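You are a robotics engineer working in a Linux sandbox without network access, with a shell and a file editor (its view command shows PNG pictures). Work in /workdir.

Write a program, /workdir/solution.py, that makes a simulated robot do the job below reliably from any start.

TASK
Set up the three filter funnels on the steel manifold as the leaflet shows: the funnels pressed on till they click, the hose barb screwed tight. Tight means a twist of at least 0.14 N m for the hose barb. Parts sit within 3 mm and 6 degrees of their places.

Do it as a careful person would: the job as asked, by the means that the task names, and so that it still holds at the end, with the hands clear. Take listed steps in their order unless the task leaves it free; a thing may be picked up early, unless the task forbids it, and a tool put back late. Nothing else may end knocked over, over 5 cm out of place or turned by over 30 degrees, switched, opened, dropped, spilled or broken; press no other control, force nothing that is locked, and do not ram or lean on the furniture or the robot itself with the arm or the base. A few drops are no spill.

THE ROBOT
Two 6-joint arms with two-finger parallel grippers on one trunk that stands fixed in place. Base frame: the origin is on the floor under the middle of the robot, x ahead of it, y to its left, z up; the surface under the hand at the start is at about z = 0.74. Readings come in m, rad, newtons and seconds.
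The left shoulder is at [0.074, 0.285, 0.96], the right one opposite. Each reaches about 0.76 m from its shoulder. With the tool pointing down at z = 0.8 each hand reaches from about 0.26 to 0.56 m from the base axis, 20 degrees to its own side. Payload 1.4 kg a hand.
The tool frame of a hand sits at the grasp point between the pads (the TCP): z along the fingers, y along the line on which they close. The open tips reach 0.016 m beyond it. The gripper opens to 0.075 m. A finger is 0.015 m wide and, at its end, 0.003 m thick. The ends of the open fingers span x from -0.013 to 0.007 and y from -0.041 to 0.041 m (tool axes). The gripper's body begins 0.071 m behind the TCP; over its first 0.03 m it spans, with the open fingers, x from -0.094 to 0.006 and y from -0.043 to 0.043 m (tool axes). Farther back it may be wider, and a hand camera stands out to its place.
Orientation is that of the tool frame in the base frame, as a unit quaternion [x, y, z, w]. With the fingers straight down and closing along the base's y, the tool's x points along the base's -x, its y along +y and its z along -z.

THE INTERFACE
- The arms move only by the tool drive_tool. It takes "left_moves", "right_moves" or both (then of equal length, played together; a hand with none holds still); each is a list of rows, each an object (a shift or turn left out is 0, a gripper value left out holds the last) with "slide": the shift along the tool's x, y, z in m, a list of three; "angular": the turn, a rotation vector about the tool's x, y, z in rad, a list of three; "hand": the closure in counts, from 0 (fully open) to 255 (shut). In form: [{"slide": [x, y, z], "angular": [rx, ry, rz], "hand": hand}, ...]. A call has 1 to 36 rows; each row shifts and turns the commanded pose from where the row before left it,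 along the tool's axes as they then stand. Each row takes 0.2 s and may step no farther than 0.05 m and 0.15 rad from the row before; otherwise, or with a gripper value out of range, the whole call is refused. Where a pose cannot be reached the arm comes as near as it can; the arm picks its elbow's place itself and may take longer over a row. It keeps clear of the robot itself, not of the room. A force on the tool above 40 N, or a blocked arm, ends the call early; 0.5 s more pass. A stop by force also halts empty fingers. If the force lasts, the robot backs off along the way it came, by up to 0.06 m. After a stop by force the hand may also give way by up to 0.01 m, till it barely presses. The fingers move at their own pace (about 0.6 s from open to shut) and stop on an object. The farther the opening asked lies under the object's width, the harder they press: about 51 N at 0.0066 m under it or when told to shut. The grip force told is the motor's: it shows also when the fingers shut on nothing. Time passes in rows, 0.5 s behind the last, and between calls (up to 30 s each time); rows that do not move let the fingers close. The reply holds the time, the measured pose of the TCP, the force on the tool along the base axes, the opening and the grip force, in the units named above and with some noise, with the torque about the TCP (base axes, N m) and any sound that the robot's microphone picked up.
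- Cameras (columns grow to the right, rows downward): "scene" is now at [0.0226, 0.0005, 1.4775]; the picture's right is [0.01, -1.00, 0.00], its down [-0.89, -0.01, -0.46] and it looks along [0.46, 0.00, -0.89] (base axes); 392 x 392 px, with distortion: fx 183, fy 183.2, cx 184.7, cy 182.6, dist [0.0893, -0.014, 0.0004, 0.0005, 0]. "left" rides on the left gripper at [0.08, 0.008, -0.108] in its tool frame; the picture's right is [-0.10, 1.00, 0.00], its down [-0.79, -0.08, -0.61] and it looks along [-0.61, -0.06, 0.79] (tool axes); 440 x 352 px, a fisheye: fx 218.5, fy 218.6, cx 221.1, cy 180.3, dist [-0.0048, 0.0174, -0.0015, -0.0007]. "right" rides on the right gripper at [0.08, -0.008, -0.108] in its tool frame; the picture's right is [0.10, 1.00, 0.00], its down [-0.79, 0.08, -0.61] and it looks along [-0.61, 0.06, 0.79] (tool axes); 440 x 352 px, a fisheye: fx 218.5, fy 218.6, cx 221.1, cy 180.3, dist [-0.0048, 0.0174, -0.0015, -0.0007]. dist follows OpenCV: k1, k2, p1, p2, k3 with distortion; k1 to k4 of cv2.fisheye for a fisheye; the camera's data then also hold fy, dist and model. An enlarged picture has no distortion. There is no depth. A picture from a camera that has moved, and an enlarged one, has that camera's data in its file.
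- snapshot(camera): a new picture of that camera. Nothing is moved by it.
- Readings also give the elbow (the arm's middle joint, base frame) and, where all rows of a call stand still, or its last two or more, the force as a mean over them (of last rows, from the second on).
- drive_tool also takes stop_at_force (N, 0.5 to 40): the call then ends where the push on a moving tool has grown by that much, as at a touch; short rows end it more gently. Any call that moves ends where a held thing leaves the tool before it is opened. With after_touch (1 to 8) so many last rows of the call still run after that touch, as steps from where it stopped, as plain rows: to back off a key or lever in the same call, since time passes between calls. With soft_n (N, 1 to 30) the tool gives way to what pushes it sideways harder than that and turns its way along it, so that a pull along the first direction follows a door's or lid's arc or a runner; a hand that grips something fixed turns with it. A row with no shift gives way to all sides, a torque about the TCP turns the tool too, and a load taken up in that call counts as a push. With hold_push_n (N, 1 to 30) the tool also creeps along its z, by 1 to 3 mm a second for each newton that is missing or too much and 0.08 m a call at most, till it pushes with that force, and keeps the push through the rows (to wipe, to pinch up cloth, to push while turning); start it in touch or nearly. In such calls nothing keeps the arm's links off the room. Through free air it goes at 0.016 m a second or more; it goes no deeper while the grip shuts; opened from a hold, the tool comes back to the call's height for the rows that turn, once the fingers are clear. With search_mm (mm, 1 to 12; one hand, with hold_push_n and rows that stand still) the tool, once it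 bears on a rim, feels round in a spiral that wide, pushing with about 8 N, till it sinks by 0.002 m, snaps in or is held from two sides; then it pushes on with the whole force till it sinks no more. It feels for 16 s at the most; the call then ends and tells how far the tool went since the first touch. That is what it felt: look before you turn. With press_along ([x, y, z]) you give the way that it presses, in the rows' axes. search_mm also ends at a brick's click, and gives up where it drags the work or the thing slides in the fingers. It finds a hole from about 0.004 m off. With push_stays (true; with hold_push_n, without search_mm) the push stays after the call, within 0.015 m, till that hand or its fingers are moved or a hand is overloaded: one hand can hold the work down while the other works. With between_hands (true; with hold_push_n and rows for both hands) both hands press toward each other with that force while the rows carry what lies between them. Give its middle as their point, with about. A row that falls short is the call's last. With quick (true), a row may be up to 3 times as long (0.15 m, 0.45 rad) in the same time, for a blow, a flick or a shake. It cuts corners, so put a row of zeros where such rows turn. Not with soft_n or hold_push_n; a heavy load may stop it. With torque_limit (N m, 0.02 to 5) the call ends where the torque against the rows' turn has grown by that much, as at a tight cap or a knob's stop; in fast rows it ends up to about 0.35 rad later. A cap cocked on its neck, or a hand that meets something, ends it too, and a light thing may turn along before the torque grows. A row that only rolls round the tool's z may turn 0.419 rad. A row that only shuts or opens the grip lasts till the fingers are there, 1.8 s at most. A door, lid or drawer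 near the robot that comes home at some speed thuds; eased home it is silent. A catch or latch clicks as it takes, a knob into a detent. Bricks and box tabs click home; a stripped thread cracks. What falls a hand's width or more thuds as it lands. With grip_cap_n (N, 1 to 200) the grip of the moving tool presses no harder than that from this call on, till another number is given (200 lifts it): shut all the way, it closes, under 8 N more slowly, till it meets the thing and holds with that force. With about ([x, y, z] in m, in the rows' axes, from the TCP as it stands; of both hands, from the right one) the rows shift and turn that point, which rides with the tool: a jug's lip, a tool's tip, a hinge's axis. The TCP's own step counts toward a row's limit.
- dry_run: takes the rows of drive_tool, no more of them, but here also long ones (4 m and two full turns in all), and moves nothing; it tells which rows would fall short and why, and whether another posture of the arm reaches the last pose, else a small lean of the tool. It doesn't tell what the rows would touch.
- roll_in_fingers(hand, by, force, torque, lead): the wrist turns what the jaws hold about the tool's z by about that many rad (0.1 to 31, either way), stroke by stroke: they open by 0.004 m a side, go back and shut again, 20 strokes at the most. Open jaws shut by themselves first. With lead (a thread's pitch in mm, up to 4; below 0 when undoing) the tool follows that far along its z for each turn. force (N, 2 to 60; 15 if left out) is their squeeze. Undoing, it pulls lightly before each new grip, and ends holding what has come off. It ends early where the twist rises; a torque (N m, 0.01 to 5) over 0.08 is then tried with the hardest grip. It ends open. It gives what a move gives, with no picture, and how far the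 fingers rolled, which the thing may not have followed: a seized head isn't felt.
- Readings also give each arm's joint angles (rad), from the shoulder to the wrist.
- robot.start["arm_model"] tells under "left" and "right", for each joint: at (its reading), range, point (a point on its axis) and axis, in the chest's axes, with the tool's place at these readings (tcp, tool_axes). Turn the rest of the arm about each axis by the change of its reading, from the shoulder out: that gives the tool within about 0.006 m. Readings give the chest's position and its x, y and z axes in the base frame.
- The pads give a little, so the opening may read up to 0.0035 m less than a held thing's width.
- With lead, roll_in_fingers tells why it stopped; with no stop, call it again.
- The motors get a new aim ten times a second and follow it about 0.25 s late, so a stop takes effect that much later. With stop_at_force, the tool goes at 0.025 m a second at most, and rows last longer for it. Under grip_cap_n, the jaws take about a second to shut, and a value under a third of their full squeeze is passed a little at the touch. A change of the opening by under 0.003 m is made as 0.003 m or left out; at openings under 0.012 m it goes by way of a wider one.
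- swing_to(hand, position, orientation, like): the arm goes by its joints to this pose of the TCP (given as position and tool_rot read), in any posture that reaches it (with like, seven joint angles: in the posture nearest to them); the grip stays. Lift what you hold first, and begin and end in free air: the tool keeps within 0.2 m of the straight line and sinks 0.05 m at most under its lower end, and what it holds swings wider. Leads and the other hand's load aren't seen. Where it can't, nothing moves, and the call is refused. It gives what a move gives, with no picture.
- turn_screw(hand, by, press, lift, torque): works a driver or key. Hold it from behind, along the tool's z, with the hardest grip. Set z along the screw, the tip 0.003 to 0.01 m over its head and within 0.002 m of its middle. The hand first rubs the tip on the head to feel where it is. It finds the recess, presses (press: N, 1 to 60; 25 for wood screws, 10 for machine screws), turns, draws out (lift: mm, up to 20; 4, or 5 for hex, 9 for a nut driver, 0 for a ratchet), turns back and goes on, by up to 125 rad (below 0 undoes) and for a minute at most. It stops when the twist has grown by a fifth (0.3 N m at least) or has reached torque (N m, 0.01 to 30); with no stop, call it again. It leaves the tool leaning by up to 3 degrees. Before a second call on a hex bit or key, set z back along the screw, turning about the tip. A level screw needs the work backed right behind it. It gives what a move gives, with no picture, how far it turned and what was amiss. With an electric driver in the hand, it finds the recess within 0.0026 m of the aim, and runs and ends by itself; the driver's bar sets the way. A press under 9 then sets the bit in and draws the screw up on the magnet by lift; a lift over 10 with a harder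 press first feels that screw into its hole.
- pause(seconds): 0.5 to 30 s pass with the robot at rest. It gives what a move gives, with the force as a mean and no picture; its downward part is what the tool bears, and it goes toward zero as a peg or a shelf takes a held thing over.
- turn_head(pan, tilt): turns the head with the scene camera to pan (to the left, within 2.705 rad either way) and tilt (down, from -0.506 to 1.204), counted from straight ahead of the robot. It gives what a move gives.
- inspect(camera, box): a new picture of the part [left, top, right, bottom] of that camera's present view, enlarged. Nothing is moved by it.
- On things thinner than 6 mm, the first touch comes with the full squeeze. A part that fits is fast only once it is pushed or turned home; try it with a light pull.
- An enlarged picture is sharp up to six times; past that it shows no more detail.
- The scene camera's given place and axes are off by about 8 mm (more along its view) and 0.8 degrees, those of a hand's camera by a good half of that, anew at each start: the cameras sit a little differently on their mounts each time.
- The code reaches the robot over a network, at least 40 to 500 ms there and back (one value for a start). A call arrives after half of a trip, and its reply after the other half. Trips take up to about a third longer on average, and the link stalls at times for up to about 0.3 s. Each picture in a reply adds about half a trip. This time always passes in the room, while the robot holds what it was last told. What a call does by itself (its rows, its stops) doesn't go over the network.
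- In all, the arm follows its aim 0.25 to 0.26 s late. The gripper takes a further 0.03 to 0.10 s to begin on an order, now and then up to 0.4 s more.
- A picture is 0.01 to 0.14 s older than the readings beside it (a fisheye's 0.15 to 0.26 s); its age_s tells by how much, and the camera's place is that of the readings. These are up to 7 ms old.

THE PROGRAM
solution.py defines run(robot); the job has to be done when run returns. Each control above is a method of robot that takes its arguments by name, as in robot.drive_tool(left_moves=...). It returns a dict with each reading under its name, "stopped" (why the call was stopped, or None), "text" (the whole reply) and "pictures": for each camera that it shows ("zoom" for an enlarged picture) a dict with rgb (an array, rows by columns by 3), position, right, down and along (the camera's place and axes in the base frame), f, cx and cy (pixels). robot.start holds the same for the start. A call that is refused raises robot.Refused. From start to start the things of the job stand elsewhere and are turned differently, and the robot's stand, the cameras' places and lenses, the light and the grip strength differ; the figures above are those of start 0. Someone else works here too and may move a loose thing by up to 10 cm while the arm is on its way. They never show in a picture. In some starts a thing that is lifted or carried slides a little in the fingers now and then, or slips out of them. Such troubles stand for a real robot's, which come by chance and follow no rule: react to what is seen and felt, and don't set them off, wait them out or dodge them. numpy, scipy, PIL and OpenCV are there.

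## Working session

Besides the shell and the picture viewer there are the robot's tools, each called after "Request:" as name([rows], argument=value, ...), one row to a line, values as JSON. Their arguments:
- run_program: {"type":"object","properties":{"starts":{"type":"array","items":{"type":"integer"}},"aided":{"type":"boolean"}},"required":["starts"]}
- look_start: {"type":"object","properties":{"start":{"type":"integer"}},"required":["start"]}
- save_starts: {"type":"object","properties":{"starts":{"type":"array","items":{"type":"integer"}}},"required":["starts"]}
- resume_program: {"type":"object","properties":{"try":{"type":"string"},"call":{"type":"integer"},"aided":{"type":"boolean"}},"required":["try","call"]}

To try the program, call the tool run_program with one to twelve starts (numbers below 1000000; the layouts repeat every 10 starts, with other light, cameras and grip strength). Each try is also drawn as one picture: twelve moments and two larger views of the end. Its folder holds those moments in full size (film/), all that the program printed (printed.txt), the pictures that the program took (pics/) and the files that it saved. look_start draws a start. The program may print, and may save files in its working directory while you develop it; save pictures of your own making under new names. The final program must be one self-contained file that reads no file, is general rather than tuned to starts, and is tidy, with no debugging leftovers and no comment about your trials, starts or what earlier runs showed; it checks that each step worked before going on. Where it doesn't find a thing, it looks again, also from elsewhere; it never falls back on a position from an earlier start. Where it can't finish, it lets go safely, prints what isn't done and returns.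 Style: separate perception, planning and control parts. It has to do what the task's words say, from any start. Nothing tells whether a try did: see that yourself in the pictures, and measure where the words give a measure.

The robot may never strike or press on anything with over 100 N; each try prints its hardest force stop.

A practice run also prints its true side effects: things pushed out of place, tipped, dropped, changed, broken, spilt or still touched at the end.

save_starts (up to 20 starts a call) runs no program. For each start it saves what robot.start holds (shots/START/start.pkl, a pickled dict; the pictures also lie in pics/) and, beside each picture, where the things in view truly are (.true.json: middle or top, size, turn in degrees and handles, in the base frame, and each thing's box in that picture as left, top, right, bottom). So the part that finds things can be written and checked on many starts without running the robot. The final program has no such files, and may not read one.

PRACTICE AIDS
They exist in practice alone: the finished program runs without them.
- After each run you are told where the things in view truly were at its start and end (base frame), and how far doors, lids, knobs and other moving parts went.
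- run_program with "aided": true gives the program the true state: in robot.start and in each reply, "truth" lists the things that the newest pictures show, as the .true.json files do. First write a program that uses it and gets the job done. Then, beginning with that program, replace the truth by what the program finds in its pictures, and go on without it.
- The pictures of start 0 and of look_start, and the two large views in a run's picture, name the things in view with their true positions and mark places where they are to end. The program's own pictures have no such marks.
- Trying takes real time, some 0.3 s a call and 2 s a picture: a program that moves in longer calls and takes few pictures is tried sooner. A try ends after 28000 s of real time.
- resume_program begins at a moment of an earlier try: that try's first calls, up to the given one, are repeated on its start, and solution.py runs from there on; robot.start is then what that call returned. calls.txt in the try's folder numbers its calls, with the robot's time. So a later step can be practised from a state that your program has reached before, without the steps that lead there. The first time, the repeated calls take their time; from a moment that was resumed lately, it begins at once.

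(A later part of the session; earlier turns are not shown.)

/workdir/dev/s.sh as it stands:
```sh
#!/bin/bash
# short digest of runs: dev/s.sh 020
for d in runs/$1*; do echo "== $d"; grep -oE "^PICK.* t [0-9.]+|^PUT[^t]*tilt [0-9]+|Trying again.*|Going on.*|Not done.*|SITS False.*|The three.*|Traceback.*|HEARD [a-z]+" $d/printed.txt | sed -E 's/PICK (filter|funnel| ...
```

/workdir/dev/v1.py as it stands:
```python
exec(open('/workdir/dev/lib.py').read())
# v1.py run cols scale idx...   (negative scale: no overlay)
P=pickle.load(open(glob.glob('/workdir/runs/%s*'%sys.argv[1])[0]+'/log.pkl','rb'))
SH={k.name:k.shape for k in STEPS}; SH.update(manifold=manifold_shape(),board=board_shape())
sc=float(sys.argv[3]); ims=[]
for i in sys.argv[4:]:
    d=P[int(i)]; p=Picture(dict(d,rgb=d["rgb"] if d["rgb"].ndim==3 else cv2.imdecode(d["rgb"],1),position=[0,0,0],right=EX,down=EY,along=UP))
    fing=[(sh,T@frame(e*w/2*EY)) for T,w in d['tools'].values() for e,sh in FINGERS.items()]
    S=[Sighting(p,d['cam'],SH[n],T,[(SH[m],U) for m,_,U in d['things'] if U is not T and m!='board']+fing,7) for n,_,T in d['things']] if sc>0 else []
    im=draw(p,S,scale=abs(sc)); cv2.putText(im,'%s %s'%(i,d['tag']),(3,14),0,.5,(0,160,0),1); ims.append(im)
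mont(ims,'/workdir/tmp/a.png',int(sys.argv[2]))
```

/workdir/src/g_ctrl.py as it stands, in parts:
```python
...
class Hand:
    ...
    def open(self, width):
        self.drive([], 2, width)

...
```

Request:
run_program(starts=[7,5,2,3])

```text
start 7: the program ran to its end; ended at 448 s after 243 calls; force stops 0; side effects: fm funnel2 on the floor; picture: runs/022_start7/film.png
truly, at the start (base frame, m): filter base middle [0.724, -0.267, 0.769], turned 157.0 degrees; filter support middle [0.512, 0.101, 0.757], turned 162.0 degrees; funnel lid middle [0.673, 0.209, 0.76], turned 15.0 degrees; filter base middle [0.453, -0.268, 0.769], turned 45.0 degrees; filter support middle [0.419, 0.138, 0.757], turned -90.0 degrees; funnel lid middle [0.461, 0.311, 0.76], turned -91.0 degrees; filter base middle [0.482, -0.05, 0.769], turned -51.0 degrees; filter support middle [0.403, -0.085, 0.75], turned -43.0 degrees; funnel lid middle [0.403, 0.052, 0.758], turned -112.0 degrees; filter funnel middle [0.573, -0.328, 0.776], turned -2.0 degrees; filter funnel middle [0.567, -0.49, 0.768], turned -112.0 degrees; filter funnel middle [0.427, -0.413, 0.773], turned -33.0 degrees; hose barb middle [0.588, 0.33, 0.761], turned 160.0 degrees; blue work board middle [0.577, -0.02, 0.75], turned -90.0 degrees; steel manifold middle [0.627, -0.02, 0.778], turned -90.0 degrees
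truly, at the end (base frame, m): filter base middle [0.626, -0.106, 0.811], turned -170.0 degrees; filter support middle [0.511, -0.23, 0.769], turned 53.0 degrees; funnel lid middle [0.673, 0.209, 0.76], turned 15.0 degrees; filter base middle [0.621, -0.007, 0.811], turned 90.0 degrees; filter support middle [0.626, -0.105, 0.831], turned -119.0 degrees; funnel lid middle [0.461, 0.311, 0.76], turned -91.0 degrees; filter base middle [0.468, -0.187, 0.776], turned -134.0 degrees; filter support middle [0.621, -0.007, 0.831], turned -17.0 degrees; funnel lid middle [0.402, 0.052, 0.758], turned -112.0 degrees; filter funnel middle [0.503, -0.221, 0.775], turned 46.0 degrees; filter funnel middle [0.567, -0.49, 0.768], turned -112.0 degrees; filter funnel middle [0.378, -0.236, 0.028], turned -73.0 degrees; hose barb middle [0.588, 0.33, 0.761], turned 160.0 degrees
1 m and 0.017 rad).
 <snap 33> Going on, though the right arm stopped short: right hand out of reach, approached as far as the arm can: row 2 (row 2: joint 4 at its end (1 is at the shoulder); short by 0.01 m and 0.017 rad).
Going on, though the right arm stopped short: right hand out of reach, approached as far as the arm can: row 1 (row 1: joint 4 at its end (1 is at the shoulder); short by 0.006 m and 0.0 rad).
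Not done: 3 of 3 x filter funnel not in place.
Not done: 3 of 3 x funnel lid not in place.
Not done: 1 of 1 x hose barb not in place.
Not done: the hose barb isn't screwed tight.

                                                                                                                                                                                                                                                                                                                                                                                                                                                                                                                                                                                                                                                                                                                                                                                                                                                                                                                                                                                                                                                                                                                                                                                                                                                                                                                                                                                                                                                                                                                                                                                                                                                                                                                                                                                                                                                                                                                                                                            .

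start 5: the program ran to its end; ended at 1403 s after 672 calls; force stops 0; side effects: fm funnel2 on the floor; picture: runs/022_start5/film.png
truly, at the start (base frame, m): filter base middle [0.635, -0.194, 0.769], turned -159.0 degrees; filter support middle [0.458, 0.188, 0.758], turned 52.0 degrees; funnel lid middle [0.681, 0.086, 0.76], turned 176.0 degrees; filter base middle [0.491, -0.226, 0.769], turned 24.0 degrees; filter support middle [0.392, -0.107, 0.757], turned 95.0 degrees; funnel lid middle [0.517, 0.273, 0.76], turned -96.0 degrees; filter base middle [0.472, -0.048, 0.769], turned 175.0 degrees; filter support middle [0.391, 0.063, 0.758], turned -137.0 degrees; funnel lid middle [0.405, 0.382, 0.76], turned 81.0 degrees; filter funnel middle [0.634, -0.328, 0.776], turned 26.0 degrees; filter funnel middle [0.485, -0.331, 0.776], turned 23.0 degrees; filter funnel middle [0.349, -0.327, 0.773], turned 129.0 degrees; hose barb middle [0.535, 0.413, 0.753], turned 158.0 degrees; blue work board middle [0.527, 0.03, 0.75], turned -90.0 degrees; steel manifold middle [0.577, 0.03, 0.778], turned -90.0 degrees
truly, at the end (base frame, m): filter base middle [0.577, -0.055, 0.811], turned -152.0 degrees; filter support middle [0.577, 0.144, 0.831], turned 57.0 degrees; funnel lid middle [0.505, 0.086, 0.76], turned 144.0 degrees; filter base middle [0.577, 0.045, 0.811], turned 61.0 degrees; filter support middle [0.578, -0.055, 0.831], turned 87.0 degrees; funnel lid middle [0.517, 0.273, 0.76], turned -96.0 degrees; filter base middle [0.577, 0.144, 0.811], turned -163.0 degrees; filter support middle [0.578, 0.044, 0.831], turned -136.0 degrees; funnel lid middle [0.405, 0.382, 0.76], turned 81.0 degrees; filter funnel middle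 [0.621, -0.301, 0.776], turned 115.0 degrees; filter funnel middle [0.484, -0.328, 0.776], turned 107.0 degrees; filter funnel middle [0.653, -0.313, 0.028], turned -87.0 degrees; hose barb middle [0.535, 0.413, 0.753], turned 158.0 degrees
   confirm 383 filter funnel False 
      confirm 383 filter funnel False 
      confirm 383 filter funnel False 
   pic 384 left | all q0.66 s0 | all q0.54 s0 | all q0.54 s0 | all q0.66 s0 
   pic 385 left 
      confirm 385 filter funnel False 
      confirm 385 filter funnel False 
      confirm 385 filter funnel False 
   pic 386 left | all q0.87 s0 | all q0.84 s0 | all q0.85 s0 | all q0.87 s0 
   pic 387 left 
      confirm 387 filter funnel False 
      confirm 387 filter funnel False 
      confirm 387 filter funnel False 
      confirm 387 filter funnel False Not done: dev time cap

                                                                                                                                                                                                                                                                                                                                                                                                                                                                                                                                                                                                                                                                                                                                                                                                                                                                                                                                                                                                                                                                                                                                                                                                                                                                                                                                                                                                                                                                                                                                                                                                                        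                                                                                                                                                                                                                                                                                                                                                    .

start 2: the program ran to its end; ended at 954 s after 414 calls; force stops 0; side effects: none; picture: runs/022_start2/film.png
truly, at the start (base frame, m): filter base middle [0.514, -0.293, 0.769], turned 15.0 degrees; filter support middle [0.332, 0.213, 0.757], turned 170.0 degrees; funnel lid middle [0.492, 0.175, 0.76], turned -90.0 degrees; filter base middle [0.42, -0.33, 0.769], turned 5.0 degrees; filter support middle [0.31, -0.067, 0.757], turned 108.0 degrees; funnel lid middle [0.331, 0.289, 0.76], turned 138.0 degrees; filter base middle [0.341, -0.351, 0.769], turned -157.0 degrees; filter support middle [0.33, -0.444, 0.757], turned -161.0 degrees; funnel lid middle [0.251, 0.061, 0.758], turned 81.0 degrees; filter funnel middle [0.483, -0.498, 0.768], turned 171.0 degrees; filter funnel middle [0.476, -0.417, 0.776], turned 116.0 degrees; filter funnel middle [0.35, -0.214, 0.776], turned -25.0 degrees; hose barb middle [0.46, 0.263, 0.761], turned -124.0 degrees; blue work board middle [0.427, -0.07, 0.75], turned -90.0 degrees; steel manifold middle [0.477, -0.07, 0.778], turned -90.0 degrees
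truly, at the end (base frame, m): filter base middle [0.478, 0.045, 0.811], turned 53.0 degrees; funnel lid middle [0.479, -0.155, 0.901], turned -106.0 degrees; filter base middle [0.478, -0.055, 0.811], turned 35.0 degrees; funnel lid middle [0.479, -0.054, 0.901], turned 146.0 degrees; filter base middle [0.479, -0.155, 0.811], turned -121.0 degrees; funnel lid middle [0.479, 0.045, 0.901], turned -25.0 degrees; filter funnel middle [0.479, -0.155, 0.86], turned -86.0 degrees; filter funnel middle [0.478, -0.055, 0.86], turned -128.0 degrees; filter funnel middle [0.478, 0.045, 0.86], turned -143.0 degrees; hose barb middle [0.479, -0.227, 0.816], turned -101.0 degrees
3 M 0.09 M 0.22 M 0.29 
    press off [-0.1 -0.5  0.2] tilt [-0.6 -0.3] 0 F [-1.2 -1.4 -0.1] w24.7 [ 3 -4 -7  5  1 -1]  <snap 14> 
   pic 119 right | all q0.84 s5 | all q0.81 s0 | all q0.80 s0 | all q0.85 s0 
   pic 120 right | all q0.81 s11 | all q0.81 s4 |  lid q0.85 s0 t1.00 h -0.7 
    SITS True [-0.1  0.6 -0.7] [0.0 0.0] 
   pic 121 right | all q0.89 s2 |  lid q0.96 s1 t1.00 h -0.6 
    SITS True [ 0.0  0.1 -0.6] [-0.1  0.1] 
   pic 122 right | all q0.90 s6 |  lid q0.93 s0 t1.00 h -0.1 
    SITS True [ 0.0 -0.1 -0.1] [-0.0 -0.0] The three funnels are set up and the hose barb is tight.

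                                                                                                                                                                                                                                                                                                                                                                                                                                                                                                                                                                                                                                                                                                                                                                                                                                                                                                                                                                                                                                                                                                                                                                                                                                                                                                                                                                                                                                                                                                                                                                                                                                                                                                                                                                                                                                                                                                                                                                            .

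start 3: the program ran to its end; ended at 717 s after 338 calls; force stops 0; side effects: fm funnel1 is still touched; picture: runs/022_start3/film.png
truly, at the start (base frame, m): filter base middle [0.525, -0.216, 0.769], turned 91.0 degrees; filter support middle [0.3, -0.101, 0.757], turned -142.0 degrees; funnel lid middle [0.492, 0.275, 0.76], turned -90.0 degrees; filter base middle [0.419, -0.225, 0.769], turned 16.0 degrees; filter support middle [0.376, -0.046, 0.757], turned -4.0 degrees; funnel lid middle [0.399, 0.275, 0.76], turned -90.0 degrees; filter base middle [0.326, -0.232, 0.769], turned 175.0 degrees; filter support middle [0.342, 0.21, 0.757], turned 179.0 degrees; funnel lid middle [0.295, 0.301, 0.76], turned -166.0 degrees; filter funnel middle [0.542, -0.394, 0.767], turned -168.0 degrees; filter funnel middle [0.466, -0.343, 0.776], turned 6.0 degrees; filter funnel middle [0.314, -0.317, 0.776], turned -175.0 degrees; hose barb middle [0.504, 0.366, 0.761], turned 134.0 degrees; blue work board middle [0.427, 0.03, 0.75], turned -90.0 degrees; steel manifold middle [0.477, 0.03, 0.778], turned -90.0 degrees
truly, at the end (base frame, m): filter base middle [0.469, 0.038, 0.811], turned 140.0 degrees; filter support middle [0.474, -0.062, 0.831], turned -134.0 degrees; funnel lid middle [0.492, 0.275, 0.76], turned -90.0 degrees; filter base middle [0.134, -0.515, 0.979], turned -44.0 degrees; filter support middle [0.151, -0.551, 0.988], turned 173.0 degrees; funnel lid middle [0.399, 0.275, 0.76], turned -90.0 degrees; filter base middle [0.475, -0.062, 0.811], turned -73.0 degrees; filter support middle [0.611, -0.05, 0.753], turned 166.0 degrees; funnel lid middle [0.295, 0.301, 0.76], turned -166.0 degrees; filter funnel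 middle [0.542, -0.394, 0.767], turned -168.0 degrees; filter funnel middle [0.152, -0.556, 0.997], turned 99.0 degrees; filter funnel middle [0.314, -0.313, 0.776], turned 101.0 degrees; hose barb middle [0.502, 0.364, 0.761], turned -144.0 degrees
.4 [   0  194   97  135 -292   -3] Trying again: the right arm stopped short: stopped in row 5 (right hand): the arm was blocked; the commanded pose is now the measured one.
 <snap 32> 
PUT [ 325.6 -155.8  776.2] tilt 91 Going on, though the right arm stopped short: right hand out of reach, approached as far as the arm can: row 12 (row 12: joint 4 at its end (1 is at the shoulder); short by 0.022 m and 0.122 rad).
Not done: 3 of 3 x filter funnel not in place.
Not done: 3 of 3 x funnel lid not in place.
Not done: 1 of 1 x hose barb not in place.
Not done: the hose barb isn't screwed tight.

                                                                                                                                                                                                                                                                                                                                                                                                                                                                                                                                                                                                                                                                                                                                                                                                                                                                                                                                                                                                                                                                                                                                                                                                                                                                                                                                                                                                                                                                                                                                                                                                                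                                                                                                                                                                                                                                                                                                                                                            .
```

```bash
cd /workdir; sed -i 's/s\/HEARD \/\//s\/HEARD \/\/; s\/the (right|left) arm stopped short: \/\/; s\/(right|left) hand out of reach, approached as far as the arm can: row [0-9, ]+\/OOR\/; s\/\\(1 is at the shoulder\\).*\/\/; s\/; the commanded.*\/\//' dev/s.sh; dev/s.sh 022 2200
```

```text
== runs/022_start2
 base right 25 | t 49.4 | base right 15 | t 86.3 | base right 15 | t 126.3 | support left 15 | t 159.1 | support right 20 | t 198.0 | support right 15 | t 236.6 | funnel right 84 | t 268.2 snap | funnel right 60 | t 325.1 snap | funnel right -54 | t 380.5 snap | lid right 40 | t 436.1 | lid left 30 | t 473.4 | lid right 55 | t 516.0 | barb left -96 | t 560.9 PUT | tilt 90 | barb right 60 | t 620.1 The three funnels are set up and the hose barb is tight. 

== runs/022_start3
 base right 40 | t 45.4 !!: OOR(row 1: the arm can't take that pose from this posture; short by 0.0 m and 0.052 rad). | base left 15 | t 84.2 | base right 25 | t 119.9 !!: something is in the way of the fingers at the filter base. | base right 25 | t 141.6 !!: something is in the way of the fingers at the filter base. | base right 25 | t 156.9 | base right 10 | t 193.9 | support left 20 | t 233.7 | support right 10 | t 280.5 | support left 15 | t 325.5 | funnel right 84 | t 365.1 !!: stopped in row 6 (right hand): the arm was blocked !!: stopped in row 6 (right hand): the arm was blocked PUT | tilt 91 | funnel right 72 | t 474.7 !!: OOR(row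 4: joint 4 at its end | Going on, though OOR(row 3: joint 4 at its end | !!: OOR(row 2: joint 4 at its end | PUT | tilt 91 | funnel right 48 | t 511.2 !!: the filter funnel lies otherwise than it seemed. Going on, though OOR(row 5: joint 4 at its end | funnel right 72 | t 519.1 !!: stopped in row 6 (right hand): the arm was blocked !!: stopped in row 5 (right hand): the arm was blocked PUT | tilt 91 | funnel right 66 | t 620.3 !!: stopped in row 6 (right hand): the arm was blocked !!: stopped in row 5 (right hand): the arm was blocked PUT | tilt 91 Going on, though OOR(row 12: joint 4 at its end | Not done: 3 of 3 x filter funnel not in place. Not done: 3 of 3 x funnel lid not in place. Not done: 1 of 1 x hose barb not in place. Not done: the hose barb isn't screwed tight. 

== runs/022_start5
 lid left 45 | t 43.8 thud PUT | tilt 0 | base left 30 | t 80.0 | base right 45 | t 112.4 | base right 35 | t 190.0 | support right 35 | t 225.7 | support left 35 | t 259.8 | support left 40 | t 306.6 | funnel right 66 | t 350.2 !!: the filter funnel is no longer where it was. !!: a filter funnel wasn't found. !!: a filter funnel wasn't found. !!: a filter funnel wasn't found. !!: a filter funnel wasn't found. !!: a filter funnel wasn't found. !!: a filter funnel wasn't found. !!: a filter funnel wasn't found. !!: a filter funnel wasn't found. !!: a filter funnel wasn't found. Not done: dev time cap 

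== runs/022_start7
 base left 40 | t 42.5 | base right 45 | t 83.4 | base right 45 | t 120.8 | support right 35 | t 158.3 | support left 40 | t 190.5 !!: the filter support doesn't show in the fingers. !!: the filter support doesn't show in the fingers. PUT | tilt 0 | support left 45 | t 236.6 | support right 45 | t 268.5 | funnel right 78 | t 306.1 !!: stopped in row 6 (right hand): the arm was blocked !!: stopped in row 6 (right hand): the arm was blocked PUT | tilt 91 | funnel right 72 | t 393.2 !!: something is in the way of the fingers at the filter funnel. | funnel right 72 | t 406.1 !!: OOR(row 1: joint 4 at its end | Going on, though OOR(row 2: joint 4 at its end | funnel right 72 | t 409.5 !!: OOR(row 2: joint 4 at its end | Going on, though OOR(row 2: joint 4 at its end | funnel right 72 | t 412.9 !!: something is in the way of the fingers at the filter funnel. thud | funnel right 66 | t 428.5 thud !!: the filter funnel is no longer where it was. Going on, though OOR(row 5: joint 4 at its end | !!: OOR(row 1: joint 4 at its end | Going on, though OOR(row 2: joint 4 at its end | !!: OOR(row 1: joint 4 at its end | Going on, though OOR(row 2: joint 4 at its end | !!: OOR(row 1: joint 4 at its end | Going on, though OOR(row 2: joint 4 at its end | !!: OOR(row 1: joint 4 at its end | Going on, though OOR(row 2: joint 4 at its end | Going on, though OOR(row 1: joint 4 at its end | Not done: 3 of 3 x filter funnel not in place. Not done: 3 of 3 x funnel lid not in place. Not done: 1 of 1 x hose barb not in place. Not done: the hose barb isn't screwed tight. 
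```

```bash
cd /workdir && awk '/PICK filter base/{exit} NR>11' runs/022_start5/printed.txt | cut -c1-200; grep -n "" runs/022_start5/calls.txt | sed -n 1,30p | cut -d: -f2 | tr '\n' ';'; python3 - <<'EOF'
import json,glob
for s in (5,15):
    d=json.load(open(glob.glob(f'/workdir/shots/{s}/pics/*scene.true.json')[0]))
    print([t for t in (d if isinstance(d,list) else d.get('things',d)) if 'filter funnel' in str(t)])
EOF
OMP_NUM_THREADS=1 python3 dev/v1.py 022_start5 3 1 0 4 8 15 17 18
```

```text
   pic 10 scene | all q0.93 s2 | all q0.96 s1 | all q0.89 s0 | all q0.90 s0 | all q0.89 s0 | all q0.91 s0 | all q0.39 s0 | all q0.46 s0 | all q0.94 s0 | all q0.83 s0 
      confirm 10 funnel lid True q0.97 s0 t1.00 [406.8 392.0 760.7] tilt 1 
      confirm 5 funnel lid True q0.95 s0 t1.00 [520.2 283.7 760.3] tilt 1 
      confirm 1 funnel lid True q0.96 s0 t1.00 [685.6  97.3 760.6] tilt 0 
      confirm 7 filter funnel True q0.91 s0 t0.99 [ 641.2 -317.3  774.4] tilt 91 
      confirm 8 filter funnel True q0.88 s1 t0.91 [ 492.4 -322.0  774.3] tilt 91 
      confirm 8 filter funnel True q0.86 s5 t0.97 [ 357.0 -319.6  768.0] tilt 81 
      confirm 2 filter base True q0.95 s0 t0.98 [476.7 -37.7 769.4] tilt 1 
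      confirm 4 filter base True q0.94 s0 t1.00 [ 496.1 -216.0  769.7] tilt 1 
      confirm 3 filter base True q0.94 s0 t0.98 [ 640.3 -183.2  769.6] tilt 1 
      confirm 4 filter support True q0.94 s0 t1.00 [396.1 -97.4 757.7] tilt 1 
      confirm 2 filter support True q0.95 s1 t1.00 [394.5  72.7 758.0] tilt 4 
      confirm 6 filter support True q0.92 s0 t1.00 [459.7 198.5 758.8] tilt 35 
      confirm 10 hose barb True q0.86 s1 t1.00 [537.3 424.2 752.7] tilt 90 
   pic 11 left | all q0.85 s10 | all q0.86 s1 
   pic 12 left | tool q0.94 s2 [0.5 2.4 3.2] [0.0 0.0] 
   pic 13 left | all q0.85 s1 | all q0.85 s0 
   pic 14 left | all q0.86 s2 | all q0.86 s0 
   pic 15 right | all q0.88 s2 | all q0.88 s0 
   pic 16 right | tool q0.95 s2 [-4.3  2.7  1.6] [-0.2 -0.2] 
   pic 17 right | all q0.90 s1 | all q0.90 s0 
   pic 18 right | all q0.85 s2 | all q0.83 s0 
PICK funnel lid left pitch 45 [684.6  97.1 762.2] t 43.8 
   pic 19 left | all q0.87 s1 | all q0.87 s0 
   pic 20 left 
      confirm 20 funnel lid True q0.88 s0 t1.00 [684.9  97.1 761.8] tilt 0 
    settle  err [-0.5 -3.0  1.4] F [-1.6  1.2  0.1] w33.9 [  0  -3  13 -10  -3  -2] 
    settle  err [-0.1  1.9 -0.3] F [-1.2  0.0 -0.8] w33.9 [-3  0  0 -4 -1  1] 
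    shut  30 F [ 0.8 -0.2  0.2] w15.0 [-2  3 -5 16 -1  1] HEARD thud, thud, thud 
PUT [504.5  98.5 748.0] tilt 0 
   pic 21 left | all q0.82 s3 | all q0.83 s0 
   pic 22 left |  lid q0.82 s6 t0.90 [ 5.3 -0.1  1.4] [-0.2 -0.5] |  lid q0.83 s1 t0.91 [ 5.4 -0.1  1.4] [-0.2 -0.6] 
    settle  err [ 3.1 -0.4  2.0] F [ 0.1 -0.5  0.8] w14.9 [-1 -1 -1 14  3  1]  <snap 1> 
1 2.6 s drive_tool;2 5.8 s drive_tool;3 6.0 s snapshot;4 6.8 s inspect;5 7.0 s inspect;6 7.2 s inspect;7 7.4 s inspect;8 7.5 s inspect;9 7.7 s inspect;10 7.9 s inspect;11 8.1 s inspect;12 8.3 s inspect;13 8.5 s inspect;14 18.4 s drive_tool;15 18.5 s snapshot;16 19.0 s inspect;17 21.8 s drive_tool;18 21.9 s snapshot;19 26.2 s drive_tool;20 26.4 s snapshot;21 30.9 s drive_tool;22 35.7 s drive_tool;23 35.8 s snapshot;24 36.4 s inspect;25 39.4 s drive_tool;26 39.5 s snapshot;27 43.8 s drive_tool;28 44.0 s snapshot;29 51.4 s drive_tool;30 57.6 s drive_tool;[{'name': 'filter funnel', 'centre': [0.634, -0.328, 0.776], 'size': [0.056, 0.056, 0.07], 'yaw': 26.0, 'tilt': 91, 'foot_top_z': [0.747, 0.804], 'box': [262, 135, 267, 143]}, {'name': 'filter funnel', 'centre': [0.485, -0.331, 0.776], 'size': [0.056, 0.056, 0.07], 'yaw': 23.0, 'tilt': 91, 'foot_top_z': [0.747, 0.804], 'box': [263, 157, 273, 173]}, {'name': 'filter funnel', 'centre': [0.349, -0.327, 0.773], 'size': [0.056, 0.056, 0.07], 'yaw': 129.0, 'tilt': 82, 'foot_top_z': [0.74, 0.805], 'box': [254, 182, 278, 203]}]
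[{'name': 'filter funnel', 'centre': [0.634, -0.328, 0.776], 'size': [0.056, 0.056, 0.07], 'yaw': 26.0, 'tilt': 91, 'foot_top_z': [0.747, 0.804]}, {'name': 'filter funnel', 'centre': [0.485, -0.331, 0.776], 'size': [0.056, 0.056, 0.07], 'yaw': 23.0, 'tilt': 91, 'foot_top_z': [0.747, 0.804], 'box': [229, 180, 240, 194]}, {'name': 'filter funnel', 'centre': [0.349, -0.327, 0.773], 'size': [0.056, 0.056, 0.07], 'yaw': 129.0, 'tilt': 82, 'foot_top_z': [0.74, 0.805], 'box': [235, 199, 252, 216]}]
```

View /workdir/tmp/a.png

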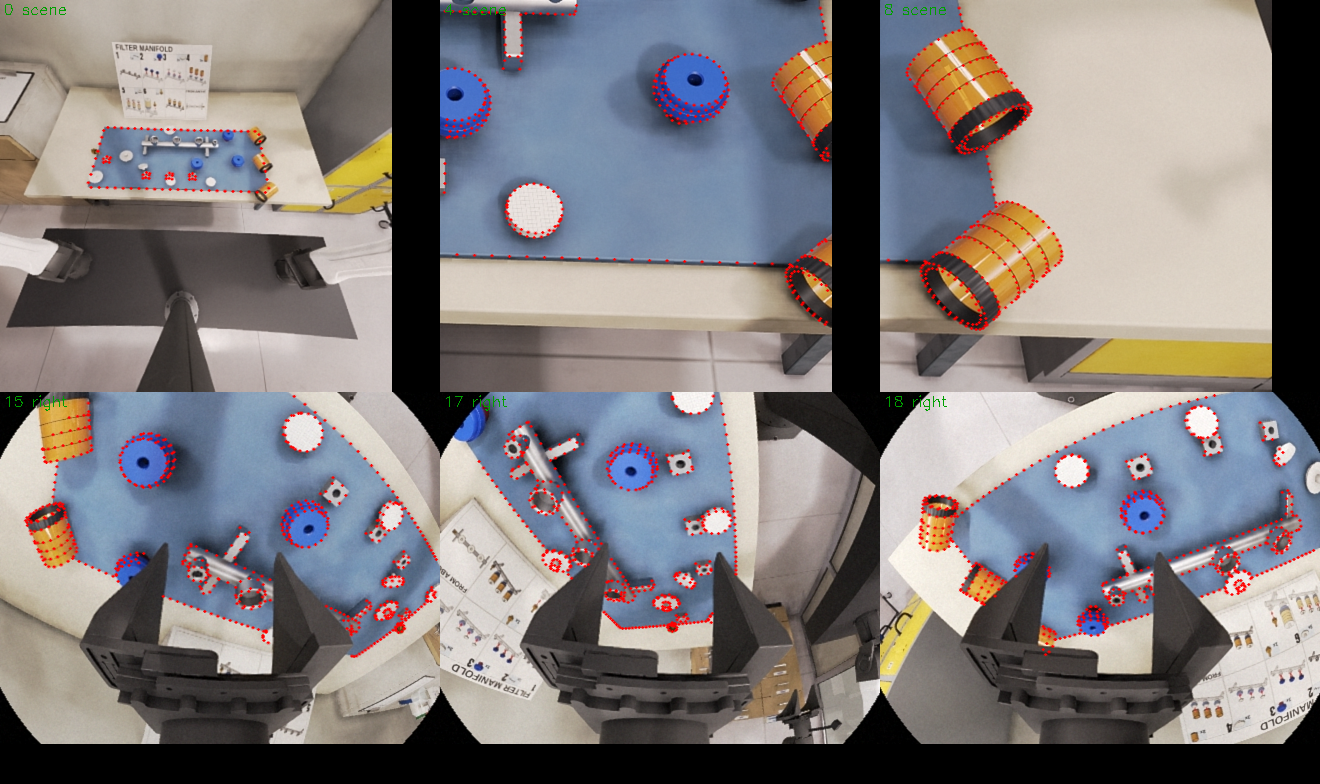

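```bash
cd /workdir && awk '/t 365.1/{f=1} /t 511.2/{f=0} f' runs/022_start3/printed.txt | grep -vE "^   pic [0-9]+ right \| all q[^n]*$" | sed -E 's/^ +//; s/Trying again: the right arm stopped short://' | cut -c1-175 | head -48; echo; awk '/t 306.1/{f=1} /blocked/{if(f) {print; exit}} f' runs/022_start7/printed.txt | grep press | cut -c1-150;  awk '/t 268.2/{f=1} /t 436.1/{f=0} f' runs/022_start2/printed.txt | grep -B1 -A1 HEARD | cut -c1-150; grep -B4 "can't take that" runs/022_start3/printed.txt | cut -c1-150
```

```text
PICK filter funnel right pitch 84 [ 460.3 -346.7  776.1] t 365.1 
pic 65 right 
confirm 65 filter funnel True q0.86 s1 t0.96 [ 459.8 -345.1  776.9] tilt 90 
settle  err [-1.4  2.4 -1.0] F [-1.1 -0.4  0.3] w74.8 [-1  0 -5  0  1  1] 
settle  err [-0.6 -0.8 -0.6] F [-0.9  0.3 -0.1] w74.8 [ 1  1 -4  3 -2 -3] 
shut  30 F [ 0.1 -0.2  0.1] w53.4 [ 1 -1  2  1 -1  0] 
INSERT 0.1 
pic 67 right | all q0.69 s2 | all q0.69 s1 | nnel q0.92 s0 t0.96 h 34.0 
settle off [ 2.1 -0.5 14.7] tilt [-0.1  0.0] err [ 2.0 -0.5  1.7] F [-0.9 -0.5 -0.1] w53.4 [  3  -1   3 -13   3   5] 
settle off [-0.6 -1.3 12.2] tilt [0.1 0.2] err [-0.5 -1.2 -0.8] F [-0.3  0.1 -1.1] w53.4 [  1   0  -7 -11   2   1] 
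pic 68 right | all q0.62 s6 | all q0.59 s3 | nnel q0.89 s0 t1.00 h 11.5 
settle off [1.8 1.8 7.5] tilt [-0.5 -0.4] err [1.5 1.5 4.0] F [-0.4 -0.4  0.6] w53.4 [-1 -2  5 -7 -4 -1] 
settle off [ 0.5  0.0 14.1] tilt [-0.2 -0.0] err [0.4 0.0 1.1] F [ 0.8 -0.5 -1.6] w53.4 [-1 -2 -2 -8 -4  2] 
pic 69 right | all q0.57 s1 | all q0.56 s1 | nnel q0.90 s0 t1.00 h 14.1 
settle off [0.2 0.2 2.5] tilt [-0.0  0.1] err [ 0.2  0.2 -1.0] F [-1.7 -0.7 -0.7] w53.4 [ 0 -6  0 -9  1  1] 
settle off [0.2 1.2 1.4] tilt [-0.1 -0.1] err [0.2 1.1 1.4] F [-1.0 -1.4  0.2] w53.4 [  1  -2   2 -11   7   0] 
press off [-0.4  0.1 -0.8] tilt [-0.0 -0.1] 3.0 F [0.2 0.5 2.2] w53.4 [ 1 17  8 62  1  0] 
press off [-1.2  0.0 -2.8] tilt [0.3 0.2] 6.5 F [-0.2  0.1  5.6] w53.4 [ -1  46  32 123   1  -1] 
press off [-2.6 -1.1 -6.0] tilt [0.4 0.3] 10.0 F [0.8 1.2 8.8] w53.4 [  0  70  43 209   1  -1] 
press off [-3.8 -1.3 -8.6] tilt [0.4 0.2] 13.5 F [ 0.9  1.4 12.3] w53.4 [  4  93  62 291   9  -1] 
press off [ -5.9  -2.1 -13.2] tilt [0.6 0.3] 17.0 F [-0.8 -0.4 16.6] w53.4 [  1 118  77 363   6   0]  stopped in row 6 (right hand): the arm was blocked; the commanded pose is
<snap 13>  <snap 14> 
INSERT 0.1 
pic 71 right | all q0.34 s4 | all q0.38 s4 | nnel q0.88 s0 t0.96 h 7.5 
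settle off [ 0.8  0.1 -0.2] tilt [2.1 1.8] err [  2.3   1.4 -13.3] F [ 0.1 -0.7 -0.3] w53.4 [  0 -24  30 -68   0  -4] 
settle off [ 0.6  0.1 -0.5] tilt [2.1 1.8] err [  2.1   1.4 -13.6] F [ 0.9  0.7 -1.1] w53.4 [  0 -24  30 -67  -2  -4] 
pic 72 right | all q0.60 s1 | all q0.60 s1 | nnel q0.93 s0 t0.98 h -1.1 
settle off [ 0.5  0.5 -1.8] tilt [1.2 1.1] err [ 1.3  1.3 -5.3] F [ 0.3 -0.6  0.0] w53.4 [  1  -9  17 -50   7   2] 
settle off [ 0.6  0.4 -2.0] tilt [0.9 0.7] err [ 1.2  0.9 -2.1] F [-2.1  0.1  0.7] w53.4 [  4  -2  12 -43  10  -1] 
press off [-0.1  1.5 -3.6] tilt [1.3 1.1] 3.0 F [-2.5 -2.7  4.8] w53.4 [ 1 18 21 38 10 -2] 
press off [-0.7  1.2 -5.6] tilt [1.5 1.2] 6.5 F [-1.5 -1.0  7.6] w53.4 [  3  44  31 125   8   0] 
press off [-2.0  0.4 -8.7] tilt [2.2 1.9] 10.0 F [ 0.0 -0.2  9.4] w53.4 [  1  74  51 179   6  -1] 
press off [ -3.3   1.0 -10.8] tilt [2.5 2.2] 13.5 F [-1.5 -1.4 14.4] w53.4 [ -1  97  69 260   9  -2] 
press off [ -5.7  -0.0 -14.7] tilt [3.1 2.7] 17.0 F [-1.9 -2.1 18.1] w53.4 [  1 125  80 330  10  -2]  stopped in row 6 (right hand): the arm was blocked; the commanded pose is
<snap 15>  <snap 16> 
PUT [ 395.5 -241.3  776.2] tilt 91 
pic 74 right | nnel q0.77 s1 t0.89 | nnel q0.77 s0 t0.89 
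settle  err [-1.4  0.5  3.1] F [ 0.0  0.4 -0.2] w53.4 [-12 -31  56 -63 -25  -7]  <snap 17> 
PICK filter funnel right pitch 72 [ 426.8 -240.5  778.9] t 474.7 
pic 76 right 
confirm 76 filter funnel True q0.93 s1 t0.96 [ 428.3 -242.7  777.9] tilt 90 
settle  err [-2.1 -2.6  1.1] F [ 0.6 -0.1  0.1] w72.1 [-11 -39  64 -69 -31 -15] 
settle  err [-2.5 -1.1  1.1] F [ 2.0 -0.1 -1.4] w72.1 [ -7 -31  50 -58 -22  -5] 
shut  30 F [0.1 0.4 0.4] w53.7 [ -5 -27  50 -56 -16  -1] 
INSERT 0.1  right hand out of reach, approached as far as the arm can: row 4 (row 4: joint 4 at its end (1 is at the shoulder); short by 0.013 m and 0.017 rad).
<snap 18> Going on, though the right arm stopped short: right hand out of reach, approached as far as the arm can: row 3 (row 3: joint 4 at its end (1 is at the shoulder); sho
<snap 19> 
INSERT 0.1  right hand out of reach, approached as far as the arm can: row 2 (row 2: joint 4 at its end (1 is at the shoulder); short by 0.011 m and 0.017 rad).

    press off [ 0.5  0.2 -0.9] tilt [-0.4 -0.2] 3.0 F [ 0.3 -0.2  2.0] w53.0 [-1 19 11 62  2 -1] 
    press off [-0.7 -0.3 -4.0] tilt [-0.2 -0.2] 6.5 F [0.7 0.8 5.5] w53.0 [ -1  52  28 133   3  -1] 
    press off [-2.5  0.0 -7.6] tilt [-0.0 -0.3] 10.0 F [1.2 0.7 9.7] w53.0 [ -2  80  48 208   6  -3] 
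    press off [ -3.8   0.8 -11.0] tilt [-0.4 -0.8] 13.5 F [ 1.6  0.6 13.4] w53.0 [ -1 108  61 304   8  -4] 
    press off [ -5.6   0.5 -16.7] tilt [-0.0 -0.8] 17.0 F [ 0.5  0.4 16.6] w53.0 [  1 137  91 350  14  -2] Trying again: the right arm stopped short: 
    press off [-2.9 -1.0 -5.0] tilt [0.4 0.2] 10.0 F [1.0 0.5 8.7] w53.2 [  4  63  40 198   9   2] 
    press off [-3.7 -1.3 -6.9] tilt [0.5 0.4] 13.5 F [-0.1  0.1 12.5] w53.2 [ -1  87  57 269   3   0] HEARD snap 
    press off [ -6.0  -2.8 -11.2] tilt [0.7 0.6] 17.0 F [-0.3  0.4 16.5] w53.2 [  2 106  66 351   9  -1] 
--
    press off [-2.3  0.3 -2.7] tilt [0.0 0.1] 10.0 F [-1.1 -0.7  9.9] w53.0 [  0  59  45 165   8   0] 
    press off [-3.4 -0.6 -5.0] tilt [0.0 0.2] 13.5 F [-1.3 -1.0 14.3] w53.0 [  1  78  57 235  12   3] HEARD snap 
    press off [-5.5 -1.8 -8.5] tilt [0.4 0.5] 17.0 F [-0.9 -1.2 17.6] w53.0 [  1  98  76 287  17   2] 
--
    press off [ 0.7  0.5 -1.9] tilt [-0.2 -0.0] 13.5 F [ 0.0 -0.6 12.4] w53.7 [  0  68  29 -43 182  -3] 
    press off [ 0.4  0.3 -3.0] tilt [-0.1  0.1] 17.0 F [-0.3 -1.0 16.5] w53.7 [  1  83  44 -64 230   6] HEARD snap 
    press off [ 0.2 -0.2 -5.2] tilt [-0.1  0.3] 20.5 F [-0.1 -1.3 20.1] w53.7 [  1 102  47 -70 277   2] 
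    settle off [-2.0 -2.2 19.9] tilt [0.1 0.3] err [-2.0 -2.1 -2.1] F [-1.1 -1.1 -0.7] w51.7 [ -1   4 -22   4  -2   1] 
   pic 23 right | fold q0.72 s5 [ 1.0 -0.4  0.8] [-0.1 -0.1] | fold q0.73 s1 [ 1.5 -0.1  0.4] [-0.1 -0.0] | base q0.73 s0 t0.93 | base q0.75 s1 t0.93 
    settle off [-1.3 -0.5 13.4] tilt [ 0.1 -0.0] err [-1.2 -0.5  0.9] F [-0.4 -0.4 -0.8] w51.7 [ 0  3 -9 -4  2  1] 
    settle off [-1.1 -0.4  1.7] tilt [0.2 0.1] err [-1.0 -0.3  1.8] F [ 0.3 -0.1 -0.2] w51.7 [ -1   1   0 -14   1   0] 
    press off [-2.4 -1.4 -0.1] tilt [0.4 0.3] 3.0 F [0.6 0.3 3.5] w51.7 [ 1 20  9 29  3  3] Trying again: the right arm stopped short: right hand out 
```

```bash
cd /workdir && wc -l src/*.py dev/*.py
```

```text
   254 src/a_geom.py
   203 src/b_models.py
   364 src/d_pic.py
   237 src/e_world.py
    89 src/e_zeyes.py
   242 src/f_plan.py
   102 src/g_ctrl.py
   343 src/h_job.py
    18 dev/e1.py
    20 dev/e2.py
    27 dev/e3.py
    15 dev/e4.py
    21 dev/e5.py
    15 dev/e6.py
   112 dev/e7.py
    41 dev/e8.py
     1 dev/e8pre.py
     3 dev/ed.py
   117 dev/kin.py
    39 dev/lib.py
    85 dev/log.py
    20 dev/m1.py
    12 dev/m10.py
    44 dev/m11.py
    50 dev/m12.py
    93 dev/m2.py
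    13 dev/m3.py
    19 dev/m4.py
    53 dev/m5.py
    22 dev/m6.py
    21 dev/m7.py
    27 dev/m8.py
     8 dev/m9.py
   238 dev/old_geom.py
    25 dev/p1.py
    17 dev/p1a.py
    20 dev/p1b.py
    18 dev/p2.py
    27 dev/t1.py
    18 dev/t2.py
    45 dev/t3.py
    16 dev/t4.py
    16 dev/t5.py
    15 dev/t6.py
    11 dev/v1.py
  3196 total
```

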